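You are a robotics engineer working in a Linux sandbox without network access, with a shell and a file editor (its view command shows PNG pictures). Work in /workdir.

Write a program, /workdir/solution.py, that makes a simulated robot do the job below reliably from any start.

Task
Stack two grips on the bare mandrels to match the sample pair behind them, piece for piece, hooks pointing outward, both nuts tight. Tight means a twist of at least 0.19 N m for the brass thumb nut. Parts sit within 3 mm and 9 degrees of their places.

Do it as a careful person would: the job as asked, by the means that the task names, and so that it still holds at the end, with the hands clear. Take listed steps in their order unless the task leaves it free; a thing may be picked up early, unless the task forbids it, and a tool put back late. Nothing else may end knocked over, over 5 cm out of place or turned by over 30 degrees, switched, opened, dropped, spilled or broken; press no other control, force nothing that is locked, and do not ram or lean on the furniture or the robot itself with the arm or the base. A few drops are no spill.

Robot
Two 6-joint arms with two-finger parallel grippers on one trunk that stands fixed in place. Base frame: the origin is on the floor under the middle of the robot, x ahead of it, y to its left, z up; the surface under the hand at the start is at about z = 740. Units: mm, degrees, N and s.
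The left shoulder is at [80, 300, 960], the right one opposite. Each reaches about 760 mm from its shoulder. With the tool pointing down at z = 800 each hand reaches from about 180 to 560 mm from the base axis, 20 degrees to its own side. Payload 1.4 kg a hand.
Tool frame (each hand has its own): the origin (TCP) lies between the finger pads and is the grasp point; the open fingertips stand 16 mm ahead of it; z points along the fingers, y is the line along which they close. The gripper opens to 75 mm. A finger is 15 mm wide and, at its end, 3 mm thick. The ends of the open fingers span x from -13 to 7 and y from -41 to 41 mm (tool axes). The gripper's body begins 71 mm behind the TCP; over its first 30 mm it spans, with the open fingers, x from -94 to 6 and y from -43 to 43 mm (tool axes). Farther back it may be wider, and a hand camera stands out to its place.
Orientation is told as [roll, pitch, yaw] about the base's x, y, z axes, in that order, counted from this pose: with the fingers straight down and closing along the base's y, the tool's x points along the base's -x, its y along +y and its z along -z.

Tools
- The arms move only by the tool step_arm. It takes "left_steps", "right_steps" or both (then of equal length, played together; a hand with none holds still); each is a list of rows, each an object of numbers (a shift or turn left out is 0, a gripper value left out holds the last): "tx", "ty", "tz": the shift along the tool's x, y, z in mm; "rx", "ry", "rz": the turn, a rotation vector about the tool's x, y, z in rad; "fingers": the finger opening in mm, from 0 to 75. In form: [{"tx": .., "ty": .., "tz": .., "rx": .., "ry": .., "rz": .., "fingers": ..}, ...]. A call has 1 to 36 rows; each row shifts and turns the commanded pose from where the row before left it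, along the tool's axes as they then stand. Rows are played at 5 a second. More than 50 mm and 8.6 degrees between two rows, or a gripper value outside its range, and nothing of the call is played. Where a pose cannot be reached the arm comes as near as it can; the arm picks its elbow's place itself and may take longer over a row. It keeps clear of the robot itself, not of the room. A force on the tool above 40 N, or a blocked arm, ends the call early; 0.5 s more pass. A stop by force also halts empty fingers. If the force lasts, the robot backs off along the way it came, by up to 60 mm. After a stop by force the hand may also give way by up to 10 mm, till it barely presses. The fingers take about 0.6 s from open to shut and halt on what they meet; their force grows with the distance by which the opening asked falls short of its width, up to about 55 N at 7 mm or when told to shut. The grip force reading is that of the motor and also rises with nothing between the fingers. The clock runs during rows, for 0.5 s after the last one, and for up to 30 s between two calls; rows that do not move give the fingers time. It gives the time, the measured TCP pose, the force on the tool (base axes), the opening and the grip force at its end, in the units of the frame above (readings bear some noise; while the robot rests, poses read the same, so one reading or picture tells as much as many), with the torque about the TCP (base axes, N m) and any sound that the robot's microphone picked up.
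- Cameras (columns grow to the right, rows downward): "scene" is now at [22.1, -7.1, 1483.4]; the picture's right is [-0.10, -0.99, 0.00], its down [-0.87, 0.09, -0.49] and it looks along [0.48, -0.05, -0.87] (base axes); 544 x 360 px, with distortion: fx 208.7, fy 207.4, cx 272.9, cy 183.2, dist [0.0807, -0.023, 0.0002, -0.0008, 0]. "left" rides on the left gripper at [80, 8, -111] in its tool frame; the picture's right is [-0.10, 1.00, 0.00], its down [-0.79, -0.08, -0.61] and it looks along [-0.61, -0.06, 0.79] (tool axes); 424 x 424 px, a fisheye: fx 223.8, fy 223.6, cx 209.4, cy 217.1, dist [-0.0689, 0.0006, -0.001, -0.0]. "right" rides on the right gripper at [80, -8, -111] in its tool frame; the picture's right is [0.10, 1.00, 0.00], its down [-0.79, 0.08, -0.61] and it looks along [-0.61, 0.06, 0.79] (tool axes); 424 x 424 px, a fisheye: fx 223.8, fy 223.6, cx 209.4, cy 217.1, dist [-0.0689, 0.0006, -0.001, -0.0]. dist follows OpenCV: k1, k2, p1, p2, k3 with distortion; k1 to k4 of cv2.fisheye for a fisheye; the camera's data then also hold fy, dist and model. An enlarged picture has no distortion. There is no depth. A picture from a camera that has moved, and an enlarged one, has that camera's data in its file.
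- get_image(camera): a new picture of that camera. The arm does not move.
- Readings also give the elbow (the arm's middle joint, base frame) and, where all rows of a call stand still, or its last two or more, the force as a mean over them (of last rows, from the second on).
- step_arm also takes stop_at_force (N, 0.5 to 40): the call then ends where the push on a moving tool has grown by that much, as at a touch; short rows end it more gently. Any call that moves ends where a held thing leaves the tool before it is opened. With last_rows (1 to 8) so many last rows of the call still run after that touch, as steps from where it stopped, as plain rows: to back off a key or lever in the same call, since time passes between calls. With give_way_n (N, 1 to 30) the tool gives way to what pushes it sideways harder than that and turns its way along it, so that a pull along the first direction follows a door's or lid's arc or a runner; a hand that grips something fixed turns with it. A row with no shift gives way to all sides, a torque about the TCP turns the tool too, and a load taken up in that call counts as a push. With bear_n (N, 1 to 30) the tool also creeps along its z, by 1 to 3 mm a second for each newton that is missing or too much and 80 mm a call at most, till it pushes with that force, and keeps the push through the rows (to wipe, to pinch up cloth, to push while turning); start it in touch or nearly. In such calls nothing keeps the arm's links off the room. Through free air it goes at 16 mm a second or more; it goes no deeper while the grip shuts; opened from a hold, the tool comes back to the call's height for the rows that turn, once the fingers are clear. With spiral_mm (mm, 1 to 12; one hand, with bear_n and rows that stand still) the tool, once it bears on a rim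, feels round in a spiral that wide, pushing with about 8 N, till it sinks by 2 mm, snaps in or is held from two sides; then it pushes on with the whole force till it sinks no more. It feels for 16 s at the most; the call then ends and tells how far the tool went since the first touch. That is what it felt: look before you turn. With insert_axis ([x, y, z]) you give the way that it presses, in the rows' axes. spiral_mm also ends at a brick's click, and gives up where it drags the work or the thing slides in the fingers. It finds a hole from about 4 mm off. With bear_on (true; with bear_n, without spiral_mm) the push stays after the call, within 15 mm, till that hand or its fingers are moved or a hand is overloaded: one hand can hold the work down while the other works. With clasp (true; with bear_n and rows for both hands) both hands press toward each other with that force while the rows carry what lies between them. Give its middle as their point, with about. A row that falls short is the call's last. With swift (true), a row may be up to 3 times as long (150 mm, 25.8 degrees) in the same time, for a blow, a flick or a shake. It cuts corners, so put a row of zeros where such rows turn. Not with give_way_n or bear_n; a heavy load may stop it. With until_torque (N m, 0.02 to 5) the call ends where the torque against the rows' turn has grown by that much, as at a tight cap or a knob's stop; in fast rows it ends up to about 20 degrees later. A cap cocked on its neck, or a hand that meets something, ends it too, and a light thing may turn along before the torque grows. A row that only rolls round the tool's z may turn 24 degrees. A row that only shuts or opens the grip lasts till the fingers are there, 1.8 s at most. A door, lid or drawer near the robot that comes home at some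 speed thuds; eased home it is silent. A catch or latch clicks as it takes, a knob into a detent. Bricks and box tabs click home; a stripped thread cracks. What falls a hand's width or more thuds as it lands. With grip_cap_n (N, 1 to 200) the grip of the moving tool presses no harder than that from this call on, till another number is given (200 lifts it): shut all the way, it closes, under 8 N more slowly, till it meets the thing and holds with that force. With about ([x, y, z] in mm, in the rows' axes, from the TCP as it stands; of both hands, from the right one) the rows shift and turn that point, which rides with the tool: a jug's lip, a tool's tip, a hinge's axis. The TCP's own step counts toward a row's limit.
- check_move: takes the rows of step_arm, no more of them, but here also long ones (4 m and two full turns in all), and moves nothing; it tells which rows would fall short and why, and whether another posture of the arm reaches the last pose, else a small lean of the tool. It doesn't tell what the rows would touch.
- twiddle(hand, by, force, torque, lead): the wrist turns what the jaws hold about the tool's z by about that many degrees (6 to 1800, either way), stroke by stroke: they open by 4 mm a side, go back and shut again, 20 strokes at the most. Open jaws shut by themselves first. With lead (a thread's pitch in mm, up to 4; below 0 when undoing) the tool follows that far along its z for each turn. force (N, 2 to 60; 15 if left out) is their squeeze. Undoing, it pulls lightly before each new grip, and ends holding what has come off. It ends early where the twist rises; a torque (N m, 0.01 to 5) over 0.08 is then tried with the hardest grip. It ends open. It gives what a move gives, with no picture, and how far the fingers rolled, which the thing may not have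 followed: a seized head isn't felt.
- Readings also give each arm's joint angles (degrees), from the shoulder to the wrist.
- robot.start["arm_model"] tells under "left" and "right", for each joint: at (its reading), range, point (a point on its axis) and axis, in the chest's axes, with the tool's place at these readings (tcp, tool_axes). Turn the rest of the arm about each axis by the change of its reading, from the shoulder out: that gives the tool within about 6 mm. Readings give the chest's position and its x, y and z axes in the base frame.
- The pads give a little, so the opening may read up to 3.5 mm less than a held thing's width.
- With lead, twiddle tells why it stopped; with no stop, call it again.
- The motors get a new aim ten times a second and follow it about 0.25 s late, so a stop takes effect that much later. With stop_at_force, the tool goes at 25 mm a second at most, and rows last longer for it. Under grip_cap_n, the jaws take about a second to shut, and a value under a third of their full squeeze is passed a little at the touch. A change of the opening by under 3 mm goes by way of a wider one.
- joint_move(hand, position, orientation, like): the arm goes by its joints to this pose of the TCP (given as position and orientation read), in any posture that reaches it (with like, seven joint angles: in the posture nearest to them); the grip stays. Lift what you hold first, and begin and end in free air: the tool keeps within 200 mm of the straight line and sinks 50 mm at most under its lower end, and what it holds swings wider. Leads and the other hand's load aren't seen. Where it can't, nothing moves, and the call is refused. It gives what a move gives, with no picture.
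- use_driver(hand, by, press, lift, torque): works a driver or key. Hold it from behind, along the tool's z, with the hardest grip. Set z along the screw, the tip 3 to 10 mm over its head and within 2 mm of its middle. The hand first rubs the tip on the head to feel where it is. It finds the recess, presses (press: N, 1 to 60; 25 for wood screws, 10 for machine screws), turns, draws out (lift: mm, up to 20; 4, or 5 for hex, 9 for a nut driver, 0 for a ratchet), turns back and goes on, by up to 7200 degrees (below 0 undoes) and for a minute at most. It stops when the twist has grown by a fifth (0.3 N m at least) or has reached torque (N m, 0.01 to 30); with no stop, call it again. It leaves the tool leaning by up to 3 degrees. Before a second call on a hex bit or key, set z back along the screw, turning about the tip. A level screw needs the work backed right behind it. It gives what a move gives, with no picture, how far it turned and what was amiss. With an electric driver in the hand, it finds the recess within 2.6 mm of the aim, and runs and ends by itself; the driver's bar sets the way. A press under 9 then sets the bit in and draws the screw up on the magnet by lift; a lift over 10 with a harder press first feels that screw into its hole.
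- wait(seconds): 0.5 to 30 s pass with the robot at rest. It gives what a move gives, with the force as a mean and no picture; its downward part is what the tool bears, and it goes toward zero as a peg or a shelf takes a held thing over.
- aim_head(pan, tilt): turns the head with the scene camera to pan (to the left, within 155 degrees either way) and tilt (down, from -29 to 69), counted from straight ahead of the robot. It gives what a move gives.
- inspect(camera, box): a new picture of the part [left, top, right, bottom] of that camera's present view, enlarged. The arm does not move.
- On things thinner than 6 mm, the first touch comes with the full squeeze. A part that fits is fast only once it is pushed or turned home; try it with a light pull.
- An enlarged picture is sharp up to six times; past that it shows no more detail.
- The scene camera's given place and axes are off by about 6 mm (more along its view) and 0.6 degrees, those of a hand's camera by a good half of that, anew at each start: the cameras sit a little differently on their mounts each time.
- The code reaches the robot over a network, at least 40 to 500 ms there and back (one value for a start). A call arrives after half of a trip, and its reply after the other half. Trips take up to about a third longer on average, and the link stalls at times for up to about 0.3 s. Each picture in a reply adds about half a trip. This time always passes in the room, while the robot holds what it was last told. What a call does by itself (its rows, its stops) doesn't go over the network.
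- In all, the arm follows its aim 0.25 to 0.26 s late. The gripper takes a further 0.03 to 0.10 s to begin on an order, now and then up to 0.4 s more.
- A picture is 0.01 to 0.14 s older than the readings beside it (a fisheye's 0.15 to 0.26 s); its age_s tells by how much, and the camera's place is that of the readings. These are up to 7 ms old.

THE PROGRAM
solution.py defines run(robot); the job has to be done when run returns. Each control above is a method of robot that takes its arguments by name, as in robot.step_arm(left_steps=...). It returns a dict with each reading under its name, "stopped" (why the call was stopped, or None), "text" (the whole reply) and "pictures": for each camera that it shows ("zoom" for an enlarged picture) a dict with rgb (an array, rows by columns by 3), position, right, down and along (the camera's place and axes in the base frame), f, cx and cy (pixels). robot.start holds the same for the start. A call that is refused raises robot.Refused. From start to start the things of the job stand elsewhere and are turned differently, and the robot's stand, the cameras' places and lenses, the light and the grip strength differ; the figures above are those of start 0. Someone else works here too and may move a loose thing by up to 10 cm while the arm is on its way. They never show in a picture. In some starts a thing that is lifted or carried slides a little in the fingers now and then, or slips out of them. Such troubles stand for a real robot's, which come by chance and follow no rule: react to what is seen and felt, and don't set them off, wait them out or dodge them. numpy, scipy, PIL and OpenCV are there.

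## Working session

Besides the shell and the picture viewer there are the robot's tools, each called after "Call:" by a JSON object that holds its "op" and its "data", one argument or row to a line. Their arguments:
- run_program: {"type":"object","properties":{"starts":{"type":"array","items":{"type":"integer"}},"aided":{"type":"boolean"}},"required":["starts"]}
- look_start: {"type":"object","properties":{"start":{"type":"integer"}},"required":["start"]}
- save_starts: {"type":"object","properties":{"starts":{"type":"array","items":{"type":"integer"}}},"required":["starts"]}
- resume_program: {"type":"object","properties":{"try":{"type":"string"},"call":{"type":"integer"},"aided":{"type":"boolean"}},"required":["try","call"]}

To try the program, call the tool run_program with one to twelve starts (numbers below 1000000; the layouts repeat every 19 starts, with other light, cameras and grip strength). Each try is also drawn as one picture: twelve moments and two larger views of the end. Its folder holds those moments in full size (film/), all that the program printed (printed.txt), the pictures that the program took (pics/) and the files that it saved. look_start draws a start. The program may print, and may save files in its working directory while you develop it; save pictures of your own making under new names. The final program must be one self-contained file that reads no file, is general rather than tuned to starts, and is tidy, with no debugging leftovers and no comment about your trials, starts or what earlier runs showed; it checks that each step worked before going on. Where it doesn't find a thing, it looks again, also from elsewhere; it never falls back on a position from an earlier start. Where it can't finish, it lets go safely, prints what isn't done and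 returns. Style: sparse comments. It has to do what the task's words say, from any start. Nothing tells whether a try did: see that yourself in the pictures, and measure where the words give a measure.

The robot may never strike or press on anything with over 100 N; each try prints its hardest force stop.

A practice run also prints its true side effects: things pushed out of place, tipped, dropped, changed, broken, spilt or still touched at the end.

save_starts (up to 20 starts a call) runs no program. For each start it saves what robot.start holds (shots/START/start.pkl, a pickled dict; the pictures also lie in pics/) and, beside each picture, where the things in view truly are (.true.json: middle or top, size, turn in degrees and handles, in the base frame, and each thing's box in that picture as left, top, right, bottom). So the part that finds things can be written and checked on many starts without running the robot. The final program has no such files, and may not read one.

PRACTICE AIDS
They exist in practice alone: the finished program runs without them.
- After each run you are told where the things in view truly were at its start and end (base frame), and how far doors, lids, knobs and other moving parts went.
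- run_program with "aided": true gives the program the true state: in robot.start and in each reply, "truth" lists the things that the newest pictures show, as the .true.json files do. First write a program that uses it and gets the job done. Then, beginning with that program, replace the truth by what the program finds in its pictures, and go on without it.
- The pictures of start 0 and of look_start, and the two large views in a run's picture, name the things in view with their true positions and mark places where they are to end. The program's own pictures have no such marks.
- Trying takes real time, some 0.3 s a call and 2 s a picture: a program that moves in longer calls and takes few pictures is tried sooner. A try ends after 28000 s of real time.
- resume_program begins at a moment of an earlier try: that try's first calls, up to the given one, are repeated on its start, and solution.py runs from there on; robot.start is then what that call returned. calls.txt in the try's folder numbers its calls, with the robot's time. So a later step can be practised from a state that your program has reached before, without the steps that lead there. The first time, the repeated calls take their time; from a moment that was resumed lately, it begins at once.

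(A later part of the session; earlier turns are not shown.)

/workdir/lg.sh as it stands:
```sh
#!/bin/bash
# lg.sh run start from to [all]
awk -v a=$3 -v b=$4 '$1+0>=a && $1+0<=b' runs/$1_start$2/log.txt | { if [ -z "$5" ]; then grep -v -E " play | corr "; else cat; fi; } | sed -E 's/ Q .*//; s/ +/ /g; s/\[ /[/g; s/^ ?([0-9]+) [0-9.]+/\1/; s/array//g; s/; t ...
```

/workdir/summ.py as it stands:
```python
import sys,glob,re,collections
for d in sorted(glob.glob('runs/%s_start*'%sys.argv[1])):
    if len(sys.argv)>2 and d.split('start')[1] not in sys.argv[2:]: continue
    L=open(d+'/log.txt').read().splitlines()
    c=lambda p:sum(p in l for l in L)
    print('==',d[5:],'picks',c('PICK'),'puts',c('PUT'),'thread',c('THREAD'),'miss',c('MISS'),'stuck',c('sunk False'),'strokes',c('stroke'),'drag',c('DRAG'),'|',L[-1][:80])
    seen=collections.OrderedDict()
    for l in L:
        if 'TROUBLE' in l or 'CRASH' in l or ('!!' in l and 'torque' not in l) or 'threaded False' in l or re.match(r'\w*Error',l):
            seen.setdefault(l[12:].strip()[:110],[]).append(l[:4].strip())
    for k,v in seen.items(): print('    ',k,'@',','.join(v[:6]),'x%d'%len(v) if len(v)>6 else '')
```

Call:
{"op": "run_program", "data": {
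  "starts": [70,71,72,73,74,75,76,77,78,79],
  "aided": true
}}

```text
start 70: the program ran to its end; ended at 2603 s after 1210 calls; force stops 0; side effects: none; picture: runs/035_start70/film.png
truly, at the start (base frame, mm): brass ferrule middle [649.0, 405.0, 748.0], turned 123.0 degrees; black horn ring middle [443.0, -155.0, 744.0], turned 172.0 degrees; white bone ring middle [426.0, 356.0, 744.0], turned -10.0 degrees; dark grip block middle [626.0, -88.0, 760.0], turned 2.0 degrees; white bone ring middle [498.0, -475.0, 744.0], turned 61.0 degrees; black horn ring middle [460.0, 218.0, 744.0], turned -116.0 degrees; dark hooked pommel middle [509.0, 435.0, 756.0], turned -55.0 degrees; brass end ring middle [777.0, -189.0, 744.0], turned -53.0 degrees; steel ferrule middle [406.0, 254.0, 748.0], turned 1.0 degrees; red resin ring middle [472.0, -284.0, 744.0], turned 48.0 degrees; pale grip block middle [469.0, 283.0, 754.0], turned 145.0 degrees; black horn ring middle [381.0, 54.0, 744.0], turned 106.0 degrees; pale grip block middle [540.0, 172.0, 754.0], turned 119.0 degrees; red resin ring middle [350.0, -262.0, 744.0], turned -59.0 degrees; pale hooked pommel middle [604.0, 281.0, 756.0], turned 165.0 degrees; brass thumb nut middle [633.0, -263.0, 746.0], turned -2.0 degrees
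truly, at the end (base frame, mm): brass ferrule middle [495.0, 60.0, 764.0], turned -92.0 degrees; black horn ring middle [495.0, 60.0, 840.0], turned 88.0 degrees; white bone ring middle [495.0, 60.0, 784.0], turned -91.0 degrees; dark grip block middle [495.0, 60.0, 808.0], turned -90.0 degrees; white bone ring middle [495.0, 60.0, 832.0], turned 88.0 degrees; black horn ring middle [495.0, 60.0, 776.0], turned 89.0 degrees; dark hooked pommel middle [496.0, 72.0, 860.0], turned 87.0 degrees; brass end ring middle [496.0, 61.0, 880.0], turned -94.0 degrees; steel ferrule middle [495.0, -60.0, 764.0], turned 90.0 degrees; red resin ring middle [495.0, -60.0, 776.0], turned 90.0 degrees; pale grip block middle [495.0, -60.0, 794.0], turned 90.0 degrees; black horn ring middle [495.0, -60.0, 812.0], turned 90.0 degrees; pale grip block middle [495.0, -60.0, 830.0], turned 90.0 degrees; red resin ring middle [495.0, -60.0, 848.0], turned -90.0 degrees; pale hooked pommel middle [496.0, -72.0, 868.0], turned -87.0 degrees; brass thumb nut middle [495.0, -60.0, 890.0], turned 20.0 degrees

start 71: the program ran to its end; ended at 2329 s after 1197 calls; force stops 0; side effects: none; picture: runs/035_start71/film.png
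truly, at the start (base frame, mm): brass ferrule middle [388.0, 285.0, 748.0], turned 166.0 degrees; black horn ring middle [387.0, -74.0, 744.0], turned 37.0 degrees; white bone ring middle [609.0, 101.0, 744.0], turned -157.0 degrees; dark grip block middle [376.0, -252.0, 760.0], turned 131.0 degrees; white bone ring middle [335.0, -153.0, 744.0], turned -118.0 degrees; black horn ring middle [534.0, 515.0, 744.0], turned -104.0 degrees; dark hooked pommel middle [610.0, -97.0, 756.0], turned -141.0 degrees; brass end ring middle [547.0, 134.0, 744.0], turned -117.0 degrees; steel ferrule middle [374.0, 78.0, 748.0], turned -71.0 degrees; red resin ring middle [485.0, -88.0, 744.0], turned 68.0 degrees; pale grip block middle [353.0, 437.0, 754.0], turned 82.0 degrees; black horn ring middle [476.0, -237.0, 744.0], turned 29.0 degrees; pale grip block middle [741.0, 248.0, 754.0], turned 117.0 degrees; red resin ring middle [507.0, -410.0, 744.0], turned 60.0 degrees; pale hooked pommel middle [514.0, 363.0, 756.0], turned -101.0 degrees; brass thumb nut middle [634.0, -251.0, 746.0], turned -92.0 degrees
truly, at the end (base frame, mm): brass ferrule middle [495.0, 110.0, 764.0], turned 90.0 degrees; black horn ring middle [495.0, 110.0, 840.0], turned -91.0 degrees; white bone ring middle [495.0, 110.0, 832.0], turned 90.0 degrees; dark grip block middle [495.0, 110.0, 808.0], turned 89.0 degrees; white bone ring middle [495.0, 110.0, 784.0], turned -90.0 degrees; black horn ring middle [495.0, 110.0, 776.0], turned 90.0 degrees; dark hooked pommel middle [495.0, 122.0, 860.0], turned 90.0 degrees; brass end ring middle [495.0, 111.0, 880.0], turned 90.0 degrees; steel ferrule middle [495.0, -10.0, 764.0], turned -90.0 degrees; red resin ring middle [495.0, -10.0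, 848.0], turned 89.0 degrees; pale grip block middle [495.0, -10.0, 794.0], turned 90.0 degrees; black horn ring middle [495.0, -10.0, 812.0], turned 90.0 degrees; pale grip block middle [495.0, -10.0, 830.0], turned 90.0 degrees; red resin ring middle [495.0, -10.0, 776.0], turned 90.0 degrees; pale hooked pommel middle [495.0, -22.0, 868.0], turned -90.0 degrees; brass thumb nut middle [495.0, 110.0, 890.0], turned 147.0 degrees

start 72: the program ran to its end; ended at 3417 s after 1201 calls; force stops 0; side effects: gr nut a on the floor; picture: runs/035_start72/film.png
truly, at the start (base frame, mm): brass ferrule middle [435.0, 409.0, 748.0], turned -97.0 degrees; black horn ring middle [644.0, -56.0, 744.0], turned -123.0 degrees; white bone ring middle [554.0, -258.0, 744.0], turned -95.0 degrees; dark grip block middle [450.0, -291.0, 760.0], turned -178.0 degrees; white bone ring middle [350.0, -100.0, 744.0], turned 105.0 degrees; black horn ring middle [295.0, 152.0, 744.0], turned -40.0 degrees; dark hooked pommel middle [502.0, 158.0, 756.0], turned -28.0 degrees; brass end ring middle [515.0, -367.0, 744.0], turned 9.0 degrees; steel ferrule middle [503.0, 254.0, 748.0], turned 108.0 degrees; red resin ring middle [301.0, -396.0, 744.0], turned 164.0 degrees; pale grip block middle [375.0, 123.0, 754.0], turned -44.0 degrees; black horn ring middle [596.0, -173.0, 744.0], turned -60.0 degrees; pale grip block middle [411.0, -44.0, 754.0], turned -127.0 degrees; red resin ring middle [383.0, -255.0, 744.0], turned 21.0 degrees; pale hooked pommel middle [431.0, 347.0, 756.0], turned -170.0 degrees; brass thumb nut middle [700.0, -344.0, 746.0], turned -85.0 degrees
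truly, at the end (base frame, mm): brass ferrule middle [495.0, 10.0, 764.0], turned 90.0 degrees; black horn ring middle [495.0, 10.0, 776.0], turned -90.0 degrees; white bone ring middle [495.0, 10.0, 832.0], turned -90.0 degrees; dark grip block middle [495.0, 10.0, 808.0], turned -90.0 degrees; white bone ring middle [495.0, 10.0, 784.0], turned 90.0 degrees; black horn ring middle [495.0, -110.0, 812.0], turned -91.0 degrees; dark hooked pommel middle [495.0, 23.0, 859.0], turned 90.0 degrees; brass end ring middle [495.0, 10.0, 879.0], turned 90.0 degrees; steel ferrule middle [495.0, -110.0, 764.0], turned 91.0 degrees; red resin ring middle [495.0, -110.0, 848.0], turned -92.0 degrees; pale grip block middle [495.0, -110.0, 830.0], turned -92.0 degrees; black horn ring middle [495.0, 10.0, 839.0], turned -90.0 degrees; pale grip block middle [495.0, -110.0, 794.0], turned -92.0 degrees; red resin ring middle [495.0, -110.0, 776.0], turned 91.0 degrees; pale hooked pommel middle [494.0, -122.0, 868.0], turned -92.0 degrees; brass thumb nut middle [-2323.0, -253.0, 13.0], turned 49.0 degrees

start 73: the program ran to its end; ended at 2074 s after 1032 calls; force stops 0; side effects: none; picture: runs/035_start73/film.png
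truly, at the start (base frame, mm): brass ferrule middle [542.0, 451.0, 748.0], turned -128.0 degrees; black horn ring middle [417.0, 194.0, 744.0], turned 139.0 degrees; white bone ring middle [618.0, 24.0, 744.0], turned 108.0 degrees; dark grip block middle [388.0, -39.0, 760.0], turned 38.0 degrees; white bone ring middle [602.0, -265.0, 744.0], turned 146.0 degrees; black horn ring middle [400.0, 285.0, 744.0], turned -35.0 degrees; dark hooked pommel middle [376.0, 553.0, 756.0], turned 178.0 degrees; brass end ring middle [493.0, -148.0, 744.0], turned -161.0 degrees; steel ferrule middle [413.0, 106.0, 748.0], turned 108.0 degrees; red resin ring middle [512.0, -68.0, 744.0], turned -101.0 degrees; pale grip block middle [334.0, 355.0, 754.0], turned 143.0 degrees; black horn ring middle [346.0, 104.0, 744.0], turned 44.0 degrees; pale grip block middle [546.0, 283.0, 754.0], turned -173.0 degrees; red resin ring middle [307.0, -91.0, 744.0], turned -39.0 degrees; pale hooked pommel middle [489.0, 360.0, 756.0], turned -89.0 degrees; brass thumb nut middle [382.0, -282.0, 746.0], turned -97.0 degrees
truly, at the end (base frame, mm): brass ferrule middle [495.0, 160.0, 764.0], turned -90.0 degrees; black horn ring middle [495.0, 160.0, 840.0], turned 90.0 degrees; white bone ring middle [495.0, 160.0, 832.0], turned 89.0 degrees; dark grip block middle [495.0, 160.0, 808.0], turned 89.0 degrees; white bone ring middle [495.0, 160.0, 784.0], turned -90.0 degrees; black horn ring middle [495.0, 160.0, 776.0], turned -90.0 degrees; dark hooked pommel middle [495.0, 172.0, 860.0], turned 90.0 degrees; brass end ring middle [496.0, 161.0, 880.0], turned -90.0 degrees; steel ferrule middle [495.0, 40.0, 764.0], turned -91.0 degrees; red resin ring middle [495.0, 40.0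, 776.0], turned -90.0 degrees; pale grip block middle [495.0, 40.0, 794.0], turned 90.0 degrees; black horn ring middle [495.0, 40.0, 812.0], turned 90.0 degrees; pale grip block middle [495.0, 40.0, 830.0], turned 90.0 degrees; red resin ring middle [495.0, 40.0, 848.0], turned -90.0 degrees; pale hooked pommel middle [495.0, 28.0, 868.0], turned -92.0 degrees; brass thumb nut middle [495.0, 40.0, 890.0], turned -117.0 degrees

start 74: the program ran to its end; ended at 3047 s after 1132 calls; force stops 0; side effects: none; picture: runs/035_start74/film.png
truly, at the start (base frame, mm): brass ferrule middle [270.0, 164.0, 748.0], turned -7.0 degrees; black horn ring middle [631.0, 157.0, 744.0], turned 161.0 degrees; white bone ring middle [564.0, 21.0, 744.0], turned -14.0 degrees; dark grip block middle [596.0, -333.0, 760.0], turned 31.0 degrees; white bone ring middle [403.0, -57.0, 744.0], turned 52.0 degrees; black horn ring middle [707.0, 226.0, 744.0], turned 97.0 degrees; dark hooked pommel middle [555.0, 138.0, 756.0], turned 83.0 degrees; brass end ring middle [720.0, -226.0, 744.0], turned 155.0 degrees; steel ferrule middle [449.0, 390.0, 748.0], turned -144.0 degrees; red resin ring middle [518.0, -119.0, 744.0], turned -70.0 degrees; pale grip block middle [465.0, 482.0, 754.0], turned 81.0 degrees; black horn ring middle [294.0, -196.0, 744.0], turned 163.0 degrees; pale grip block middle [560.0, 328.0, 754.0], turned -63.0 degrees; red resin ring middle [456.0, -196.0, 744.0], turned -29.0 degrees; pale hooked pommel middle [573.0, 243.0, 756.0], turned -132.0 degrees; brass thumb nut middle [575.0, -238.0, 746.0], turned -61.0 degrees
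truly, at the end (base frame, mm): brass ferrule middle [495.0, 110.0, 764.0], turned -90.0 degrees; black horn ring middle [495.0, -10.0, 812.0], turned 89.0 degrees; white bone ring middle [495.0, 110.0, 832.0], turned -90.0 degrees; dark grip block middle [495.0, 110.0, 808.0], turned -90.0 degrees; white bone ring middle [495.0, 110.0, 784.0], turned 90.0 degrees; black horn ring middle [495.0, 110.0, 839.0], turned 90.0 degrees; dark hooked pommel middle [495.0, 122.0, 859.0], turned 89.0 degrees; brass end ring middle [495.0, 111.0, 879.0], turned -91.0 degrees; steel ferrule middle [495.0, -10.0, 764.0], turned 89.0 degrees; red resin ring middle [495.0, -10.0, 848.0], turned -90.0 degrees; pale grip block middle [495.0, -10.0, 794.0], turned -90.0 degrees; black horn ring middle [495.0, 110.0, 776.0], turned -90.0 degrees; pale grip block middle [495.0, -10.0, 830.0], turned -91.0 degrees; red resin ring middle [495.0, -10.0, 776.0], turned 90.0 degrees; pale hooked pommel middle [495.0, -22.0, 868.0], turned -88.0 degrees; brass thumb nut middle [495.0, 110.0, 889.0], turned -97.0 degrees

start 75: the program ran to its end; ended at 3248 s after 1125 calls; force stops 0; side effects: none; picture: runs/035_start75/film.png
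truly, at the start (base frame, mm): brass ferrule middle [710.0, 230.0, 748.0], turned -144.0 degrees; black horn ring middle [270.0, -413.0, 744.0], turned -129.0 degrees; white bone ring middle [531.0, 226.0, 744.0], turned -61.0 degrees; dark grip block middle [601.0, -125.0, 760.0], turned 141.0 degrees; white bone ring middle [377.0, -222.0, 744.0], turned -104.0 degrees; black horn ring middle [404.0, 153.0, 744.0], turned 141.0 degrees; dark hooked pommel middle [290.0, 290.0, 756.0], turned -102.0 degrees; brass end ring middle [460.0, -235.0, 744.0], turned -173.0 degrees; steel ferrule middle [467.0, 321.0, 748.0], turned -114.0 degrees; red resin ring middle [418.0, -143.0, 744.0], turned -172.0 degrees; pale grip block middle [583.0, 132.0, 754.0], turned -178.0 degrees; black horn ring middle [537.0, -489.0, 744.0], turned -52.0 degrees; pale grip block middle [391.0, 28.0, 754.0], turned 40.0 degrees; red resin ring middle [618.0, 73.0, 744.0], turned -58.0 degrees; pale hooked pommel middle [564.0, -45.0, 756.0], turned -56.0 degrees; brass thumb nut middle [466.0, -348.0, 746.0], turned 36.0 degrees
truly, at the end (base frame, mm): brass ferrule middle [199.0, -20.0, 754.0], turned 13.0 degrees; black horn ring middle [270.0, -413.0, 744.0], turned -129.0 degrees; white bone ring middle [531.0, 226.0, 744.0], turned -61.0 degrees; dark grip block middle [601.0, -125.0, 760.0], turned 141.0 degrees; white bone ring middle [377.0, -222.0, 744.0], turned -104.0 degrees; black horn ring middle [404.0, 153.0, 744.0], turned 141.0 degrees; dark hooked pommel middle [290.0, 290.0, 756.0], turned -102.0 degrees; brass end ring middle [495.0, 10.0, 760.0], turned 90.0 degrees; steel ferrule middle [495.0, -109.0, 764.0], turned 90.0 degrees; pale grip block middle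 [495.0, -110.0, 830.0], turned 86.0 degrees; black horn ring middle [495.0, -110.0, 812.0], turned 89.0 degrees; pale grip block middle [495.0, -109.0, 794.0], turned 89.0 degrees; red resin ring middle [495.0, -110.0, 848.0], turned -94.0 degrees; pale hooked pommel middle [494.0, -122.0, 868.0], turned -93.0 degrees; brass thumb nut middle [466.0, -348.0, 746.0], turned 36.0 degrees; brass thumb nut middle [495.0, -110.0, 890.0], turned 21.0 degrees

start 76: the program ran to its end; ended at 2155 s after 1162 calls; force stops 0; side effects: none; picture: runs/035_start76/film.png
truly, at the start (base frame, mm): brass ferrule middle [578.0, 15.0, 748.0], turned 123.0 degrees; black horn ring middle [673.0, -214.0, 744.0], turned -156.0 degrees; white bone ring middle [550.0, -107.0, 744.0], turned 37.0 degrees; dark grip block middle [399.0, -75.0, 760.0], turned 84.0 degrees; white bone ring middle [345.0, -464.0, 744.0], turned 78.0 degrees; black horn ring middle [292.0, 237.0, 744.0], turned -147.0 degrees; dark hooked pommel middle [396.0, 93.0, 756.0], turned -99.0 degrees; brass end ring middle [334.0, -386.0, 744.0], turned -64.0 degrees; steel ferrule middle [450.0, 367.0, 748.0], turned -29.0 degrees; red resin ring middle [566.0, -249.0, 744.0], turned 13.0 degrees; pale grip block middle [557.0, 262.0, 754.0], turned -148.0 degrees; black horn ring middle [429.0, -176.0, 744.0], turned 177.0 degrees; pale grip block middle [355.0, -4.0, 754.0], turned 156.0 degrees; red resin ring middle [308.0, -294.0, 744.0], turned 115.0 degrees; pale hooked pommel middle [560.0, 380.0, 756.0], turned 64.0 degrees; brass thumb nut middle [438.0, -340.0, 746.0], turned 30.0 degrees
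truly, at the end (base frame, mm): brass ferrule middle [495.0, 60.0, 764.0], turned 90.0 degrees; black horn ring middle [495.0, -60.0, 812.0], turned -91.0 degrees; white bone ring middle [495.0, 60.0, 784.0], turned 90.0 degrees; dark grip block middle [495.0, 61.0, 808.0], turned 90.0 degrees; white bone ring middle [495.0, 60.0, 832.0], turned 90.0 degrees; black horn ring middle [495.0, 60.0, 840.0], turned 90.0 degrees; dark hooked pommel middle [495.0, 72.0, 860.0], turned 90.0 degrees; brass end ring middle [495.0, 60.0, 880.0], turned -90.0 degrees; steel ferrule middle [495.0, -60.0, 764.0], turned -90.0 degrees; red resin ring middle [495.0, -60.0, 776.0], turned 89.0 degrees; pale grip block middle [495.0, -60.0, 794.0], turned 88.0 degrees; black horn ring middle [495.0, 60.0, 776.0], turned 90.0 degrees; pale grip block middle [495.0, -60.0, 830.0], turned -90.0 degrees; red resin ring middle [495.0, -60.0, 848.0], turned -90.0 degrees; pale hooked pommel middle [496.0, -72.0, 868.0], turned -87.0 degrees; brass thumb nut middle [495.0, 60.0, 890.0], turned -36.0 degrees

start 77: the program ran to its end; ended at 2895 s after 813 calls; force stops 0; side effects: none; picture: runs/035_start77/film.png
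truly, at the start (base frame, mm): brass ferrule middle [270.0, 704.0, 748.0], turned 173.0 degrees; black horn ring middle [306.0, 244.0, 744.0], turned 35.0 degrees; white bone ring middle [583.0, 362.0, 744.0], turned -55.0 degrees; dark grip block middle [452.0, 116.0, 760.0], turned 105.0 degrees; white bone ring middle [297.0, -25.0, 744.0], turned -166.0 degrees; black horn ring middle [392.0, 578.0, 744.0], turned -92.0 degrees; dark hooked pommel middle [275.0, 471.0, 756.0], turned 80.0 degrees; brass end ring middle [497.0, -137.0, 744.0], turned -12.0 degrees; steel ferrule middle [333.0, 321.0, 748.0], turned -172.0 degrees; red resin ring middle [315.0, 99.0, 744.0], turned 42.0 degrees; pale grip block middle [473.0, 464.0, 754.0], turned 3.0 degrees; black horn ring middle [554.0, 248.0, 744.0], turned -39.0 degrees; pale grip block middle [504.0, 368.0, 754.0], turned -92.0 degrees; red resin ring middle [662.0, 105.0, 744.0], turned 80.0 degrees; pale hooked pommel middle [461.0, 619.0, 756.0], turned 145.0 degrees; brass thumb nut middle [394.0, 71.0, 746.0], turned -91.0 degrees
truly, at the end (base frame, mm): black horn ring middle [322.0, 169.0, 744.0], turned 65.0 degrees; white bone ring middle [604.0, 417.0, 744.0], turned -52.0 degrees; dark grip block middle [452.0, 116.0, 760.0], turned 105.0 degrees; white bone ring middle [297.0, -25.0, 744.0], turned -166.0 degrees; black horn ring middle [445.0, 240.0, 812.0], turned 90.0 degrees; dark hooked pommel middle [275.0, 471.0, 756.0], turned 80.0 degrees; brass end ring middle [497.0, -137.0, 744.0], turned -12.0 degrees; steel ferrule middle [445.0, 240.0, 764.0], turned 90.0 degrees; red resin ring middle [445.0, 240.0, 776.0], turned -91.0 degrees; pale grip block middle [794.0, 642.0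, 755.0], turned 46.0 degrees; black horn ring middle [554.0, 248.0, 744.0], turned -39.0 degrees; pale grip block middle [445.0, 240.0, 794.0], turned -90.0 degrees; red resin ring middle [662.0, 105.0, 744.0], turned 80.0 degrees; brass thumb nut middle [394.0, 71.0, 746.0], turned -91.0 degrees; brass thumb nut middle [494.0, 22.0, 746.0], turned 16.0 degrees

start 78: the program ran to its end; ended at 2154 s after 1023 calls; force stops 0; side effects: none; picture: runs/035_start78/film.png
truly, at the start (base frame, mm): brass ferrule middle [493.0, -150.0, 748.0], turned 10.0 degrees; black horn ring middle [595.0, -192.0, 744.0], turned 175.0 degrees; white bone ring middle [487.0, 175.0, 744.0], turned -179.0 degrees; dark grip block middle [413.0, 7.0, 760.0], turned 10.0 degrees; white bone ring middle [650.0, -128.0, 744.0], turned 69.0 degrees; black horn ring middle [476.0, 335.0, 744.0], turned -24.0 degrees; dark hooked pommel middle [358.0, 270.0, 756.0], turned -157.0 degrees; brass end ring middle [634.0, -388.0, 744.0], turned 97.0 degrees; steel ferrule middle [351.0, -5.0, 748.0], turned -73.0 degrees; red resin ring middle [600.0, 22.0, 744.0], turned -95.0 degrees; pale grip block middle [531.0, 254.0, 754.0], turned -19.0 degrees; black horn ring middle [315.0, -231.0, 744.0], turned -107.0 degrees; pale grip block middle [575.0, -62.0, 754.0], turned -177.0 degrees; red resin ring middle [299.0, -114.0, 744.0], turned 179.0 degrees; pale hooked pommel middle [561.0, 177.0, 756.0], turned -115.0 degrees; brass thumb nut middle [415.0, -385.0, 746.0], turned -103.0 degrees
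truly, at the end (base frame, mm): brass ferrule middle [495.0, 60.0, 764.0], turned 90.0 degrees; black horn ring middle [495.0, -60.0, 812.0], turned -91.0 degrees; white bone ring middle [495.0, 60.0, 784.0], turned 90.0 degrees; dark grip block middle [495.0, 60.0, 808.0], turned -90.0 degrees; white bone ring middle [495.0, 60.0, 832.0], turned 90.0 degrees; black horn ring middle [495.0, 60.0, 776.0], turned -90.0 degrees; dark hooked pommel middle [495.0, 72.0, 860.0], turned 89.0 degrees; brass end ring middle [494.0, 61.0, 880.0], turned 90.0 degrees; steel ferrule middle [495.0, -60.0, 764.0], turned 90.0 degrees; red resin ring middle [495.0, -60.0, 848.0], turned -90.0 degrees; pale grip block middle [495.0, -60.0, 830.0], turned -89.0 degrees; black horn ring middle [495.0, 60.0, 840.0], turned -90.0 degrees; pale grip block middle [495.0, -60.0, 794.0], turned -91.0 degrees; red resin ring middle [495.0, -60.0, 776.0], turned -92.0 degrees; pale hooked pommel middle [495.0, -73.0, 868.0], turned -91.0 degrees; brass thumb nut middle [495.0, -60.0, 890.0], turned -97.0 degrees

start 79: the program ran to its end; ended at 3761 s after 1440 calls; force stops 0; side effects: gr a3 on the floor; picture: runs/035_start79/film.png
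truly, at the start (base frame, mm): brass ferrule middle [480.0, 327.0, 748.0], turned -134.0 degrees; black horn ring middle [598.0, -328.0, 744.0], turned -4.0 degrees; white bone ring middle [287.0, 253.0, 744.0], turned -46.0 degrees; dark grip block middle [311.0, -324.0, 760.0], turned -66.0 degrees; white bone ring middle [260.0, -137.0, 744.0], turned -91.0 degrees; black horn ring middle [491.0, 394.0, 744.0], turned 149.0 degrees; dark hooked pommel middle [355.0, 148.0, 756.0], turned -78.0 degrees; brass end ring middle [702.0, -253.0, 744.0], turned 25.0 degrees; steel ferrule middle [626.0, 348.0, 748.0], turned -33.0 degrees; red resin ring middle [386.0, 17.0, 744.0], turned 23.0 degrees; pale grip block middle [557.0, 325.0, 754.0], turned 101.0 degrees; black horn ring middle [607.0, -96.0, 744.0], turned -43.0 degrees; pale grip block middle [640.0, 235.0, 754.0], turned 53.0 degrees; red resin ring middle [585.0, 34.0, 744.0], turned -46.0 degrees; pale hooked pommel middle [559.0, 158.0, 756.0], turned 43.0 degrees; brass thumb nut middle [508.0, -199.0, 746.0], turned -52.0 degrees
truly, at the end (base frame, mm): brass ferrule middle [495.0, 110.0, 764.0], turned 90.0 degrees; white bone ring middle [287.0, 253.0, 744.0], turned -46.0 degrees; dark grip block middle [413.0, -157.0, 16.0], turned 120.0 degrees; white bone ring middle [495.0, 110.0, 784.0], turned -90.0 degrees; black horn ring middle [495.0, 110.0, 776.0], turned 90.0 degrees; dark hooked pommel middle [500.0, 328.0, 756.0], turned 178.0 degrees; brass end ring middle [702.0, -253.0, 744.0], turned 25.0 degrees; red resin ring middle [495.0, -10.0, 776.0], turned 87.0 degrees; pale grip block middle [495.0, -10.0, 830.0], turned -91.0 degrees; black horn ring middle [607.0, -96.0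, 744.0], turned -43.0 degrees; pale grip block middle [495.0, -10.0, 794.0], turned 89.0 degrees; red resin ring middle [495.0, -10.0, 848.0], turned 88.0 degrees; pale hooked pommel middle [495.0, -22.0, 868.0], turned -88.0 degrees; brass thumb nut middle [495.0, -10.0, 890.0], turned -63.0 degrees; brass thumb nut middle [595.0, -196.0, 746.0], turned -71.0 degrees
```

```bash
cd /workdir; python3 summ.py 035 | cut -c1-150; grep -h "SLIP" runs/035_start7[2579]/log.txt | cut -c1-100
```

```text
== 035_start70 picks 39 puts 14 thread 23 miss 3 stuck 0 strokes 35 drag 2 | 1210 2601.8 END real 2865 [(9, True), (8, True)]
     TROUBLE injected @ 65,265,336,428,498,699 
== 035_start71 picks 38 puts 13 thread 23 miss 3 stuck 0 strokes 37 drag 1 | 1197 2328.6 END real 2647 [(9, True), (8, True)]
     TROUBLE injected @ 64,181,204,315,386 
     TROUBLE something is in the hand's way at the brass nut @ 474 
     TROUBLE the pale short block is not between the fingers @ 784 
     TROUBLE the pale short block is not on its mandrel @ 788 
== 035_start72 picks 33 puts 10 thread 20 miss 2 stuck 0 strokes 16 drag 2 | 1201 2747.6 END real 4704 [(8, False), (8, True)]
     TROUBLE injected @ 90,135,350,904 
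     TROUBLE the brass nut is not where it was @ 978 
     TROUBLE there is no way to get the next piece @ 1053,1062,1068,1074,1080,1086 x25
== 035_start73 picks 32 puts 8 thread 22 miss 3 stuck 0 strokes 35 drag 0 | 1032 2073.8 END real 2208 [(9, True), (8, True)]
     TROUBLE injected @ 45,376,501 
     TROUBLE the steel ferrule is not between the fingers @ 68 
     TROUBLE the steel ferrule is not on its mandrel @ 72 
     TROUBLE the pale short block is not between the fingers @ 192 
     TROUBLE the pale short block is not on its mandrel @ 196 
     TROUBLE the black ring is not between the fingers @ 247 
== 035_start74 picks 32 puts 10 thread 22 miss 5 stuck 0 strokes 18 drag 0 | 1132 2288.8 END real 4325 [(8, False), (8, True)]
     TROUBLE injected @ 242,687,784,866 
     TROUBLE the dark long block is not between the fingers @ 382 
     TROUBLE the dark long block is not on its mandrel @ 386 
     TROUBLE the brass nut is not on its mandrel @ 918 
     TROUBLE there is no way to get the next piece @ 990,999,1005,1011,1017,1023 x24
== 035_start75 picks 30 puts 6 thread 11 miss 5 stuck 0 strokes 17 drag 18 | 1125 3247.6 END real 4848 [(0, False), (8, True)]
     TROUBLE injected @ 84,552 
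     TROUBLE the brass ferrule is not where it was @ 570,648,908,990,1014,1034 x7
     TROUBLE the brass ferrule is not on its mandrel @ 738 
     TROUBLE the brass ring is not between the fingers @ 832 
     CRASH Traceback (most recent call last): @ 1125 
     : time cap @ Runt 
== 035_start76 picks 35 puts 13 thread 22 miss 7 stuck 0 strokes 34 drag 0 | 1162 2155.0 END real 2293 [(9, True), (8, True)]
     TROUBLE injected @ 223,438,651,766,835 
== 035_start77 picks 20 puts 2 thread 6 miss 0 stuck 0 strokes 0 drag 3 |  813 2895.4 END real 4805 [(0, False), (4, False)]
     TROUBLE injected @ 108,184 
     TROUBLE the brass ferrule is not where it was @ 232,284,346,405,525,604 x8
     TROUBLE the brass nut is not where it was @ 461 
     TROUBLE there is no way to get the next piece @ 780 
     CRASH Traceback (most recent call last): @ 813 
     : time cap @ Runt 
== 035_start78 picks 31 puts 10 thread 20 miss 5 stuck 0 strokes 35 drag 0 | 1023 2152.9 END real 2178 [(9, True), (8, True)]
     TROUBLE the steel ferrule is not between the fingers @ 70 
     TROUBLE the steel ferrule is not on its mandrel @ 74 
     TROUBLE injected @ 306,800 
== 035_start79 picks 36 puts 10 thread 17 miss 5 stuck 0 strokes 18 drag 0 | 1440 3761.4 END real 4801 [(3, False), (8, True)]
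     TROUBLE the black ring is not between the fingers @ 87 
     TROUBLE the black ring is not on its mandrel @ 91 
     TROUBLE injected @ 143,207,255,588,860 
     TROUBLE the dark long block is not where it was @ 332,658,1179,1255,1328,1437 
     TROUBLE the pale short block is not where it was @ 489 
     TROUBLE the next piece is not to be seen @ 1385 
     CRASH Traceback (most recent call last): @ 1440 
     : time cap @ Runt 
  88  194.2 SLIP injected red ring [ 455.3 -188.5  860.2] 8 17
 133  301.7 SLIP injected pale short block [ 480.5 -115.2  940.7] 10 12
 348  744.3 SLIP injected pale pommel [349.9 -46.3 862.5] 13 24
 902 2129.3 SLIP injected brass nut [494.4   7.2 933.1] 19 20
  82  168.6 SLIP injected steel ferrule [414.7 -71.4 857.2] 6 15
 550  961.9 SLIP injected brass ferrule [440.1 -15.  903.4] 9 15
 106  216.5 SLIP injected pale short block [470.6 374.9 928.2] 16 28
 182  369.7 SLIP injected brass ferrule [434.3 362.6 934.2] 36 37
  85  163.4 SLIP injected black ring [502.8 119.1 924.2] 17 17
 141  269.1 SLIP injected white ring [377.5 -45.8 835.1] 7 19
 205  408.6 SLIP injected steel ferrule [450.  -23.2 942.1] 21 30
 253  532.7 SLIP injected dark long block [281.   23.2 804.3] 9 24
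 586 1484.8 SLIP injected pale short block [478.2  18.3 931.2] 10 13
 858 2185.0 SLIP injected red ring [382.3  15.3 916.2] 7 21
```

```bash
cd /workdir && W=150 ./lg.sh 035 74 862 1012 | grep -v "gain 0 " | uniq -f1 | cut -c1-170 | head -90
```

```text
863 held 0.64 moved [1.4 -0.3 0. -0.2 -0.3 0. ] d0232
863 THREAD brass nut left
864 SLIP injected brass nut [425.7 80.4 897.6] 8 14
866 TROUBLE injected
867 let go [445.5 104.7 940.7]
875 SURVEY 1 missing [] [('brass nut', 244, 47, 49)] TRUTH []
875 take up True 8 []
875 STEP real 1847 [8, 8]
875 PICK left brass nut [244.8 47.6] -0 (285, 20, 3.5, 0) 10 way (([0., 0., 12.]), ([0. , 0. , 36.2]))
878 see brass nut True 0.66 tilt 0 off [-1.3 1.7 1.1 0.3 -0.2 0. ] -> [-1.3 1.7 0. ] d0233
880 see brass nut True 0.67 tilt 0 off [-0.1 -0.2 0.5 0.1 -0.3 -0. ] -> [-0.1 -0.2 0. ] d0234
885 held 0.72 moved [0.1 0.7 -0. 0.3 -0.3 0. ] d0235
885 THREAD brass nut left
887 held 0.72 moved [1.5 -0.1 0.5 -0.1 -0.2 0. ] d0236
888 fixture True 0.53 (first 0.53 n1) off [0.4 0.4 -0.3 -0.5 -0.2 0.1] ['d0237', 'd0238']
888 aside [-1.2 0.2]
890 held 0.71 moved [-1.1 -0.3 -0.2 0.1 0.2 -0. ] d0239
891 fixture True 0.53 (first 0.53 n1) off [0.8 1.1 0.7 -0.1 -0.1 0.1] ['d0240', 'd0241']
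894 MISS [-1.1 0.8]
894 aside [-1.2 -0.2]
896 held 0.72 moved [-0.2 0. -0.2 -0. 0.1 -0. ] d0242
897 fixture True 0.53 (first 0.53 n1) off [-1.2 -0.8 -0.3 -0. -0. -0.1] ['d0243', 'd0244']
904 MISS [-1.9 1.7]
904 aside [-1. -0.5]
906 held 0.72 moved [-0.3 -0.1 0.3 -0.1 0.2 -0. ] d0245
907 fixture True 0.53 (first 0.53 n1) off [-0. 0.5 0.4 0.1 -0.1 -0. ] ['d0246', 'd0247']
914 caught True [-0.6 0. -13.6]
915 sunk True [-0.9 -0.3 -16.1]
915 let go [482. 105.5 883.9]
918 piece ('brass', 'nut') gain -16 0.47 d0248
918 TROUBLE the brass nut is not on its mandrel
919 let go None
927 SURVEY 0 missing [('brass', 'nut')] [] TRUTH []
927 take up False 24 []
927 piece ('brass', 'nut') gain -1 0.64 d0252
927 take up False 24 []
927 piece ('brass', 'nut') gain -18 0.58 d0258
927 take up False 24 []
927 piece ('brass', 'nut') gain -4 0.53 d0260
930 take up False 24 []
930 piece ('brass', 'nut') gain -13 0.59 d0262
932 take up False 24 []
936 take up False 24 [('brass nut', 722, 90, 11, 'tilt 91')]
940 piece ('brass', 'nut') gain -4 0.57 d0268
942 take up False 24 [('brass nut', 722, 90, 11, 'tilt 91'), ('brass nut', 478, 120, 8, 'tilt 31')]
942 piece ('brass', 'nut') gain -5 0.60 d0270
946 take up False 24 [('brass nut', 722, 90, 11, 'tilt 91'), ('brass nut', 478, 120, 8, 'tilt 31')]
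986 take up True 8 [('brass nut', 722, 90, 11, 'tilt 91'), ('brass nut', 478, 120, 8, 'tilt 31')]
986 STEP real 2324 [8, 8]
990 see brass nut True 0.60 ANY (0.00) tilt 86 off [-2.6 0.5 5.5 -2.6 129.8 3.6] -> [-2.6 -0.2 3.6] d0297
990 STEP real 2339 [8, 8]
990 TROUBLE there is no way to get the next piece
991 let go None
999 SURVEY 1 missing [] [] TRUTH []
999 take up True 8 []
999 STEP real 2411 [8, 8]
999 TROUBLE there is no way to get the next piece
1005 SURVEY 1 missing [] [] TRUTH []
1005 take up True 8 []
1005 STEP real 2481 [8, 8]
1005 TROUBLE there is no way to get the next piece
1011 SURVEY 1 missing [] [] TRUTH []
1011 take up True 8 []
1011 STEP real 2564 [8, 8]
1011 TROUBLE there is no way to get the next piece
```

```bash
cd /workdir && W=150 ./lg.sh 035 74 907 918 all; python3 mont.py v/m.png 4 0.9 runs/035_start74/d02{47,48,58,62,97}.jpg; grep -h -B1 "let go" runs/034_start*/log.txt runs/035_start*/log.txt | grep -A1 "sunk True" | awk '/let go/ && $NF+0>880 {print}' | sed -E 's/.* ([0-9.]+)\]/\1/' | sort -n | tr '\n' ' '
```

```text
907 fixture True 0.53 (first 0.53 n1) off [-0. 0.5 0.4 0.1 -0.1 -0. ] ['d0246', 'd0247']
908 play l 1 T [479.2 111.3 919.6] lag [-1.7 -0.6 -5.8] [0.2 0.9 -0.2] F [3.1 -0.5 -0.6] Mz 0.02 w 24.1
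908 corr [-0.6 1.3 -3.7]
909 play l 1 T [480.5 110.7 924.6] lag [-1.3 2.3 -5.6] [0.4 0.8 0. ] F [7.4 -3. 0. ] Mz 0.07 w 24.1
909 corr [0.7 0.7 1.3]
910 play l 1 T [478.2 108.9 922.6] lag [-0. 1.2 1.3] [0.2 -0.3 0.1] F [-1.7 1. 0. ] Mz -0.03 w 24.1
910 corr [-1.6 -1.1 -0.7]
911 play l 1 T [479.3 109.7 922.4] lag [-2. 0.5 0.7] [0.2 0.1 -0.1] F [-2.5 0.4 -1.9] Mz 0.00 w 24.1
911 corr [-0.5 -0.2 -0.9]
912 play l 1 T [480.4 109.2 922.6] lag [-1.5 0.3 0.2] [-0.2 0.3 -0.2] F [-0.2 -0.1 0. ] Mz 0.01 w 24.1
912 corr [0.6 -0.8 -0.7]
913 play l 1 T [478.5 109.3 923.2] lag [-1.6 -0.3 -4.5] [0.1 0.6 -0.2] F [9.1 -4.6 0.5] Mz 0.01 w 24.1
913 corr [-1.3 -0.7 -0.1]
914 play l 6 T [479.3 110.3 905.7] lag [-0.7 -1.5 2.4] [-0.3 -0. -0.2] F [-0.6 0.8 0.2] Mz 0.00 w 24.1
914 corr [-0.4 0.4 -1.6]
914 caught True [-0.6 0. -13.6]
915 play l 2 T [479.6 110.1 903.1] lag [-0.4 -1.8 5.9] [-0.3 -0.2 -0.3] F [2.4 -1.5 3.3] Mz -0.02 w 24.1
915 sunk True [-0.9 -0.3 -16.1]
915 let go [482. 105.5 883.9]
916 play l 2 T [478.5 109.8 901.6] lag [-1.5 -2.1 4.3] [-0.3 -0. -0.3] F [1.6 -0.2 1.1] Mz -0.01 w 42.2
917 play l 8 T [477.9 110.1 940.8] lag [-1.4 -0.5 -3. ] [0.3 0.5 0.2] F [-0.3 0.6 -1.1] Mz -0.02 w 42.2
918 piece ('brass', 'nut') gain -16 0.47 d0248
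918 TROUBLE the brass nut is not on its mandrel
883.9 887.9 888.2 888.7 888.8 888.9 888.9 888.9 889.1 889.1 889.1 889.2 889.2 889.2 889.2 889.3 889.4 889.5 889.6 889.6 889.7 889.7 889.7 889.7 889.8 889.8 889.9 890.1 890.5 890.6 890.6 
```

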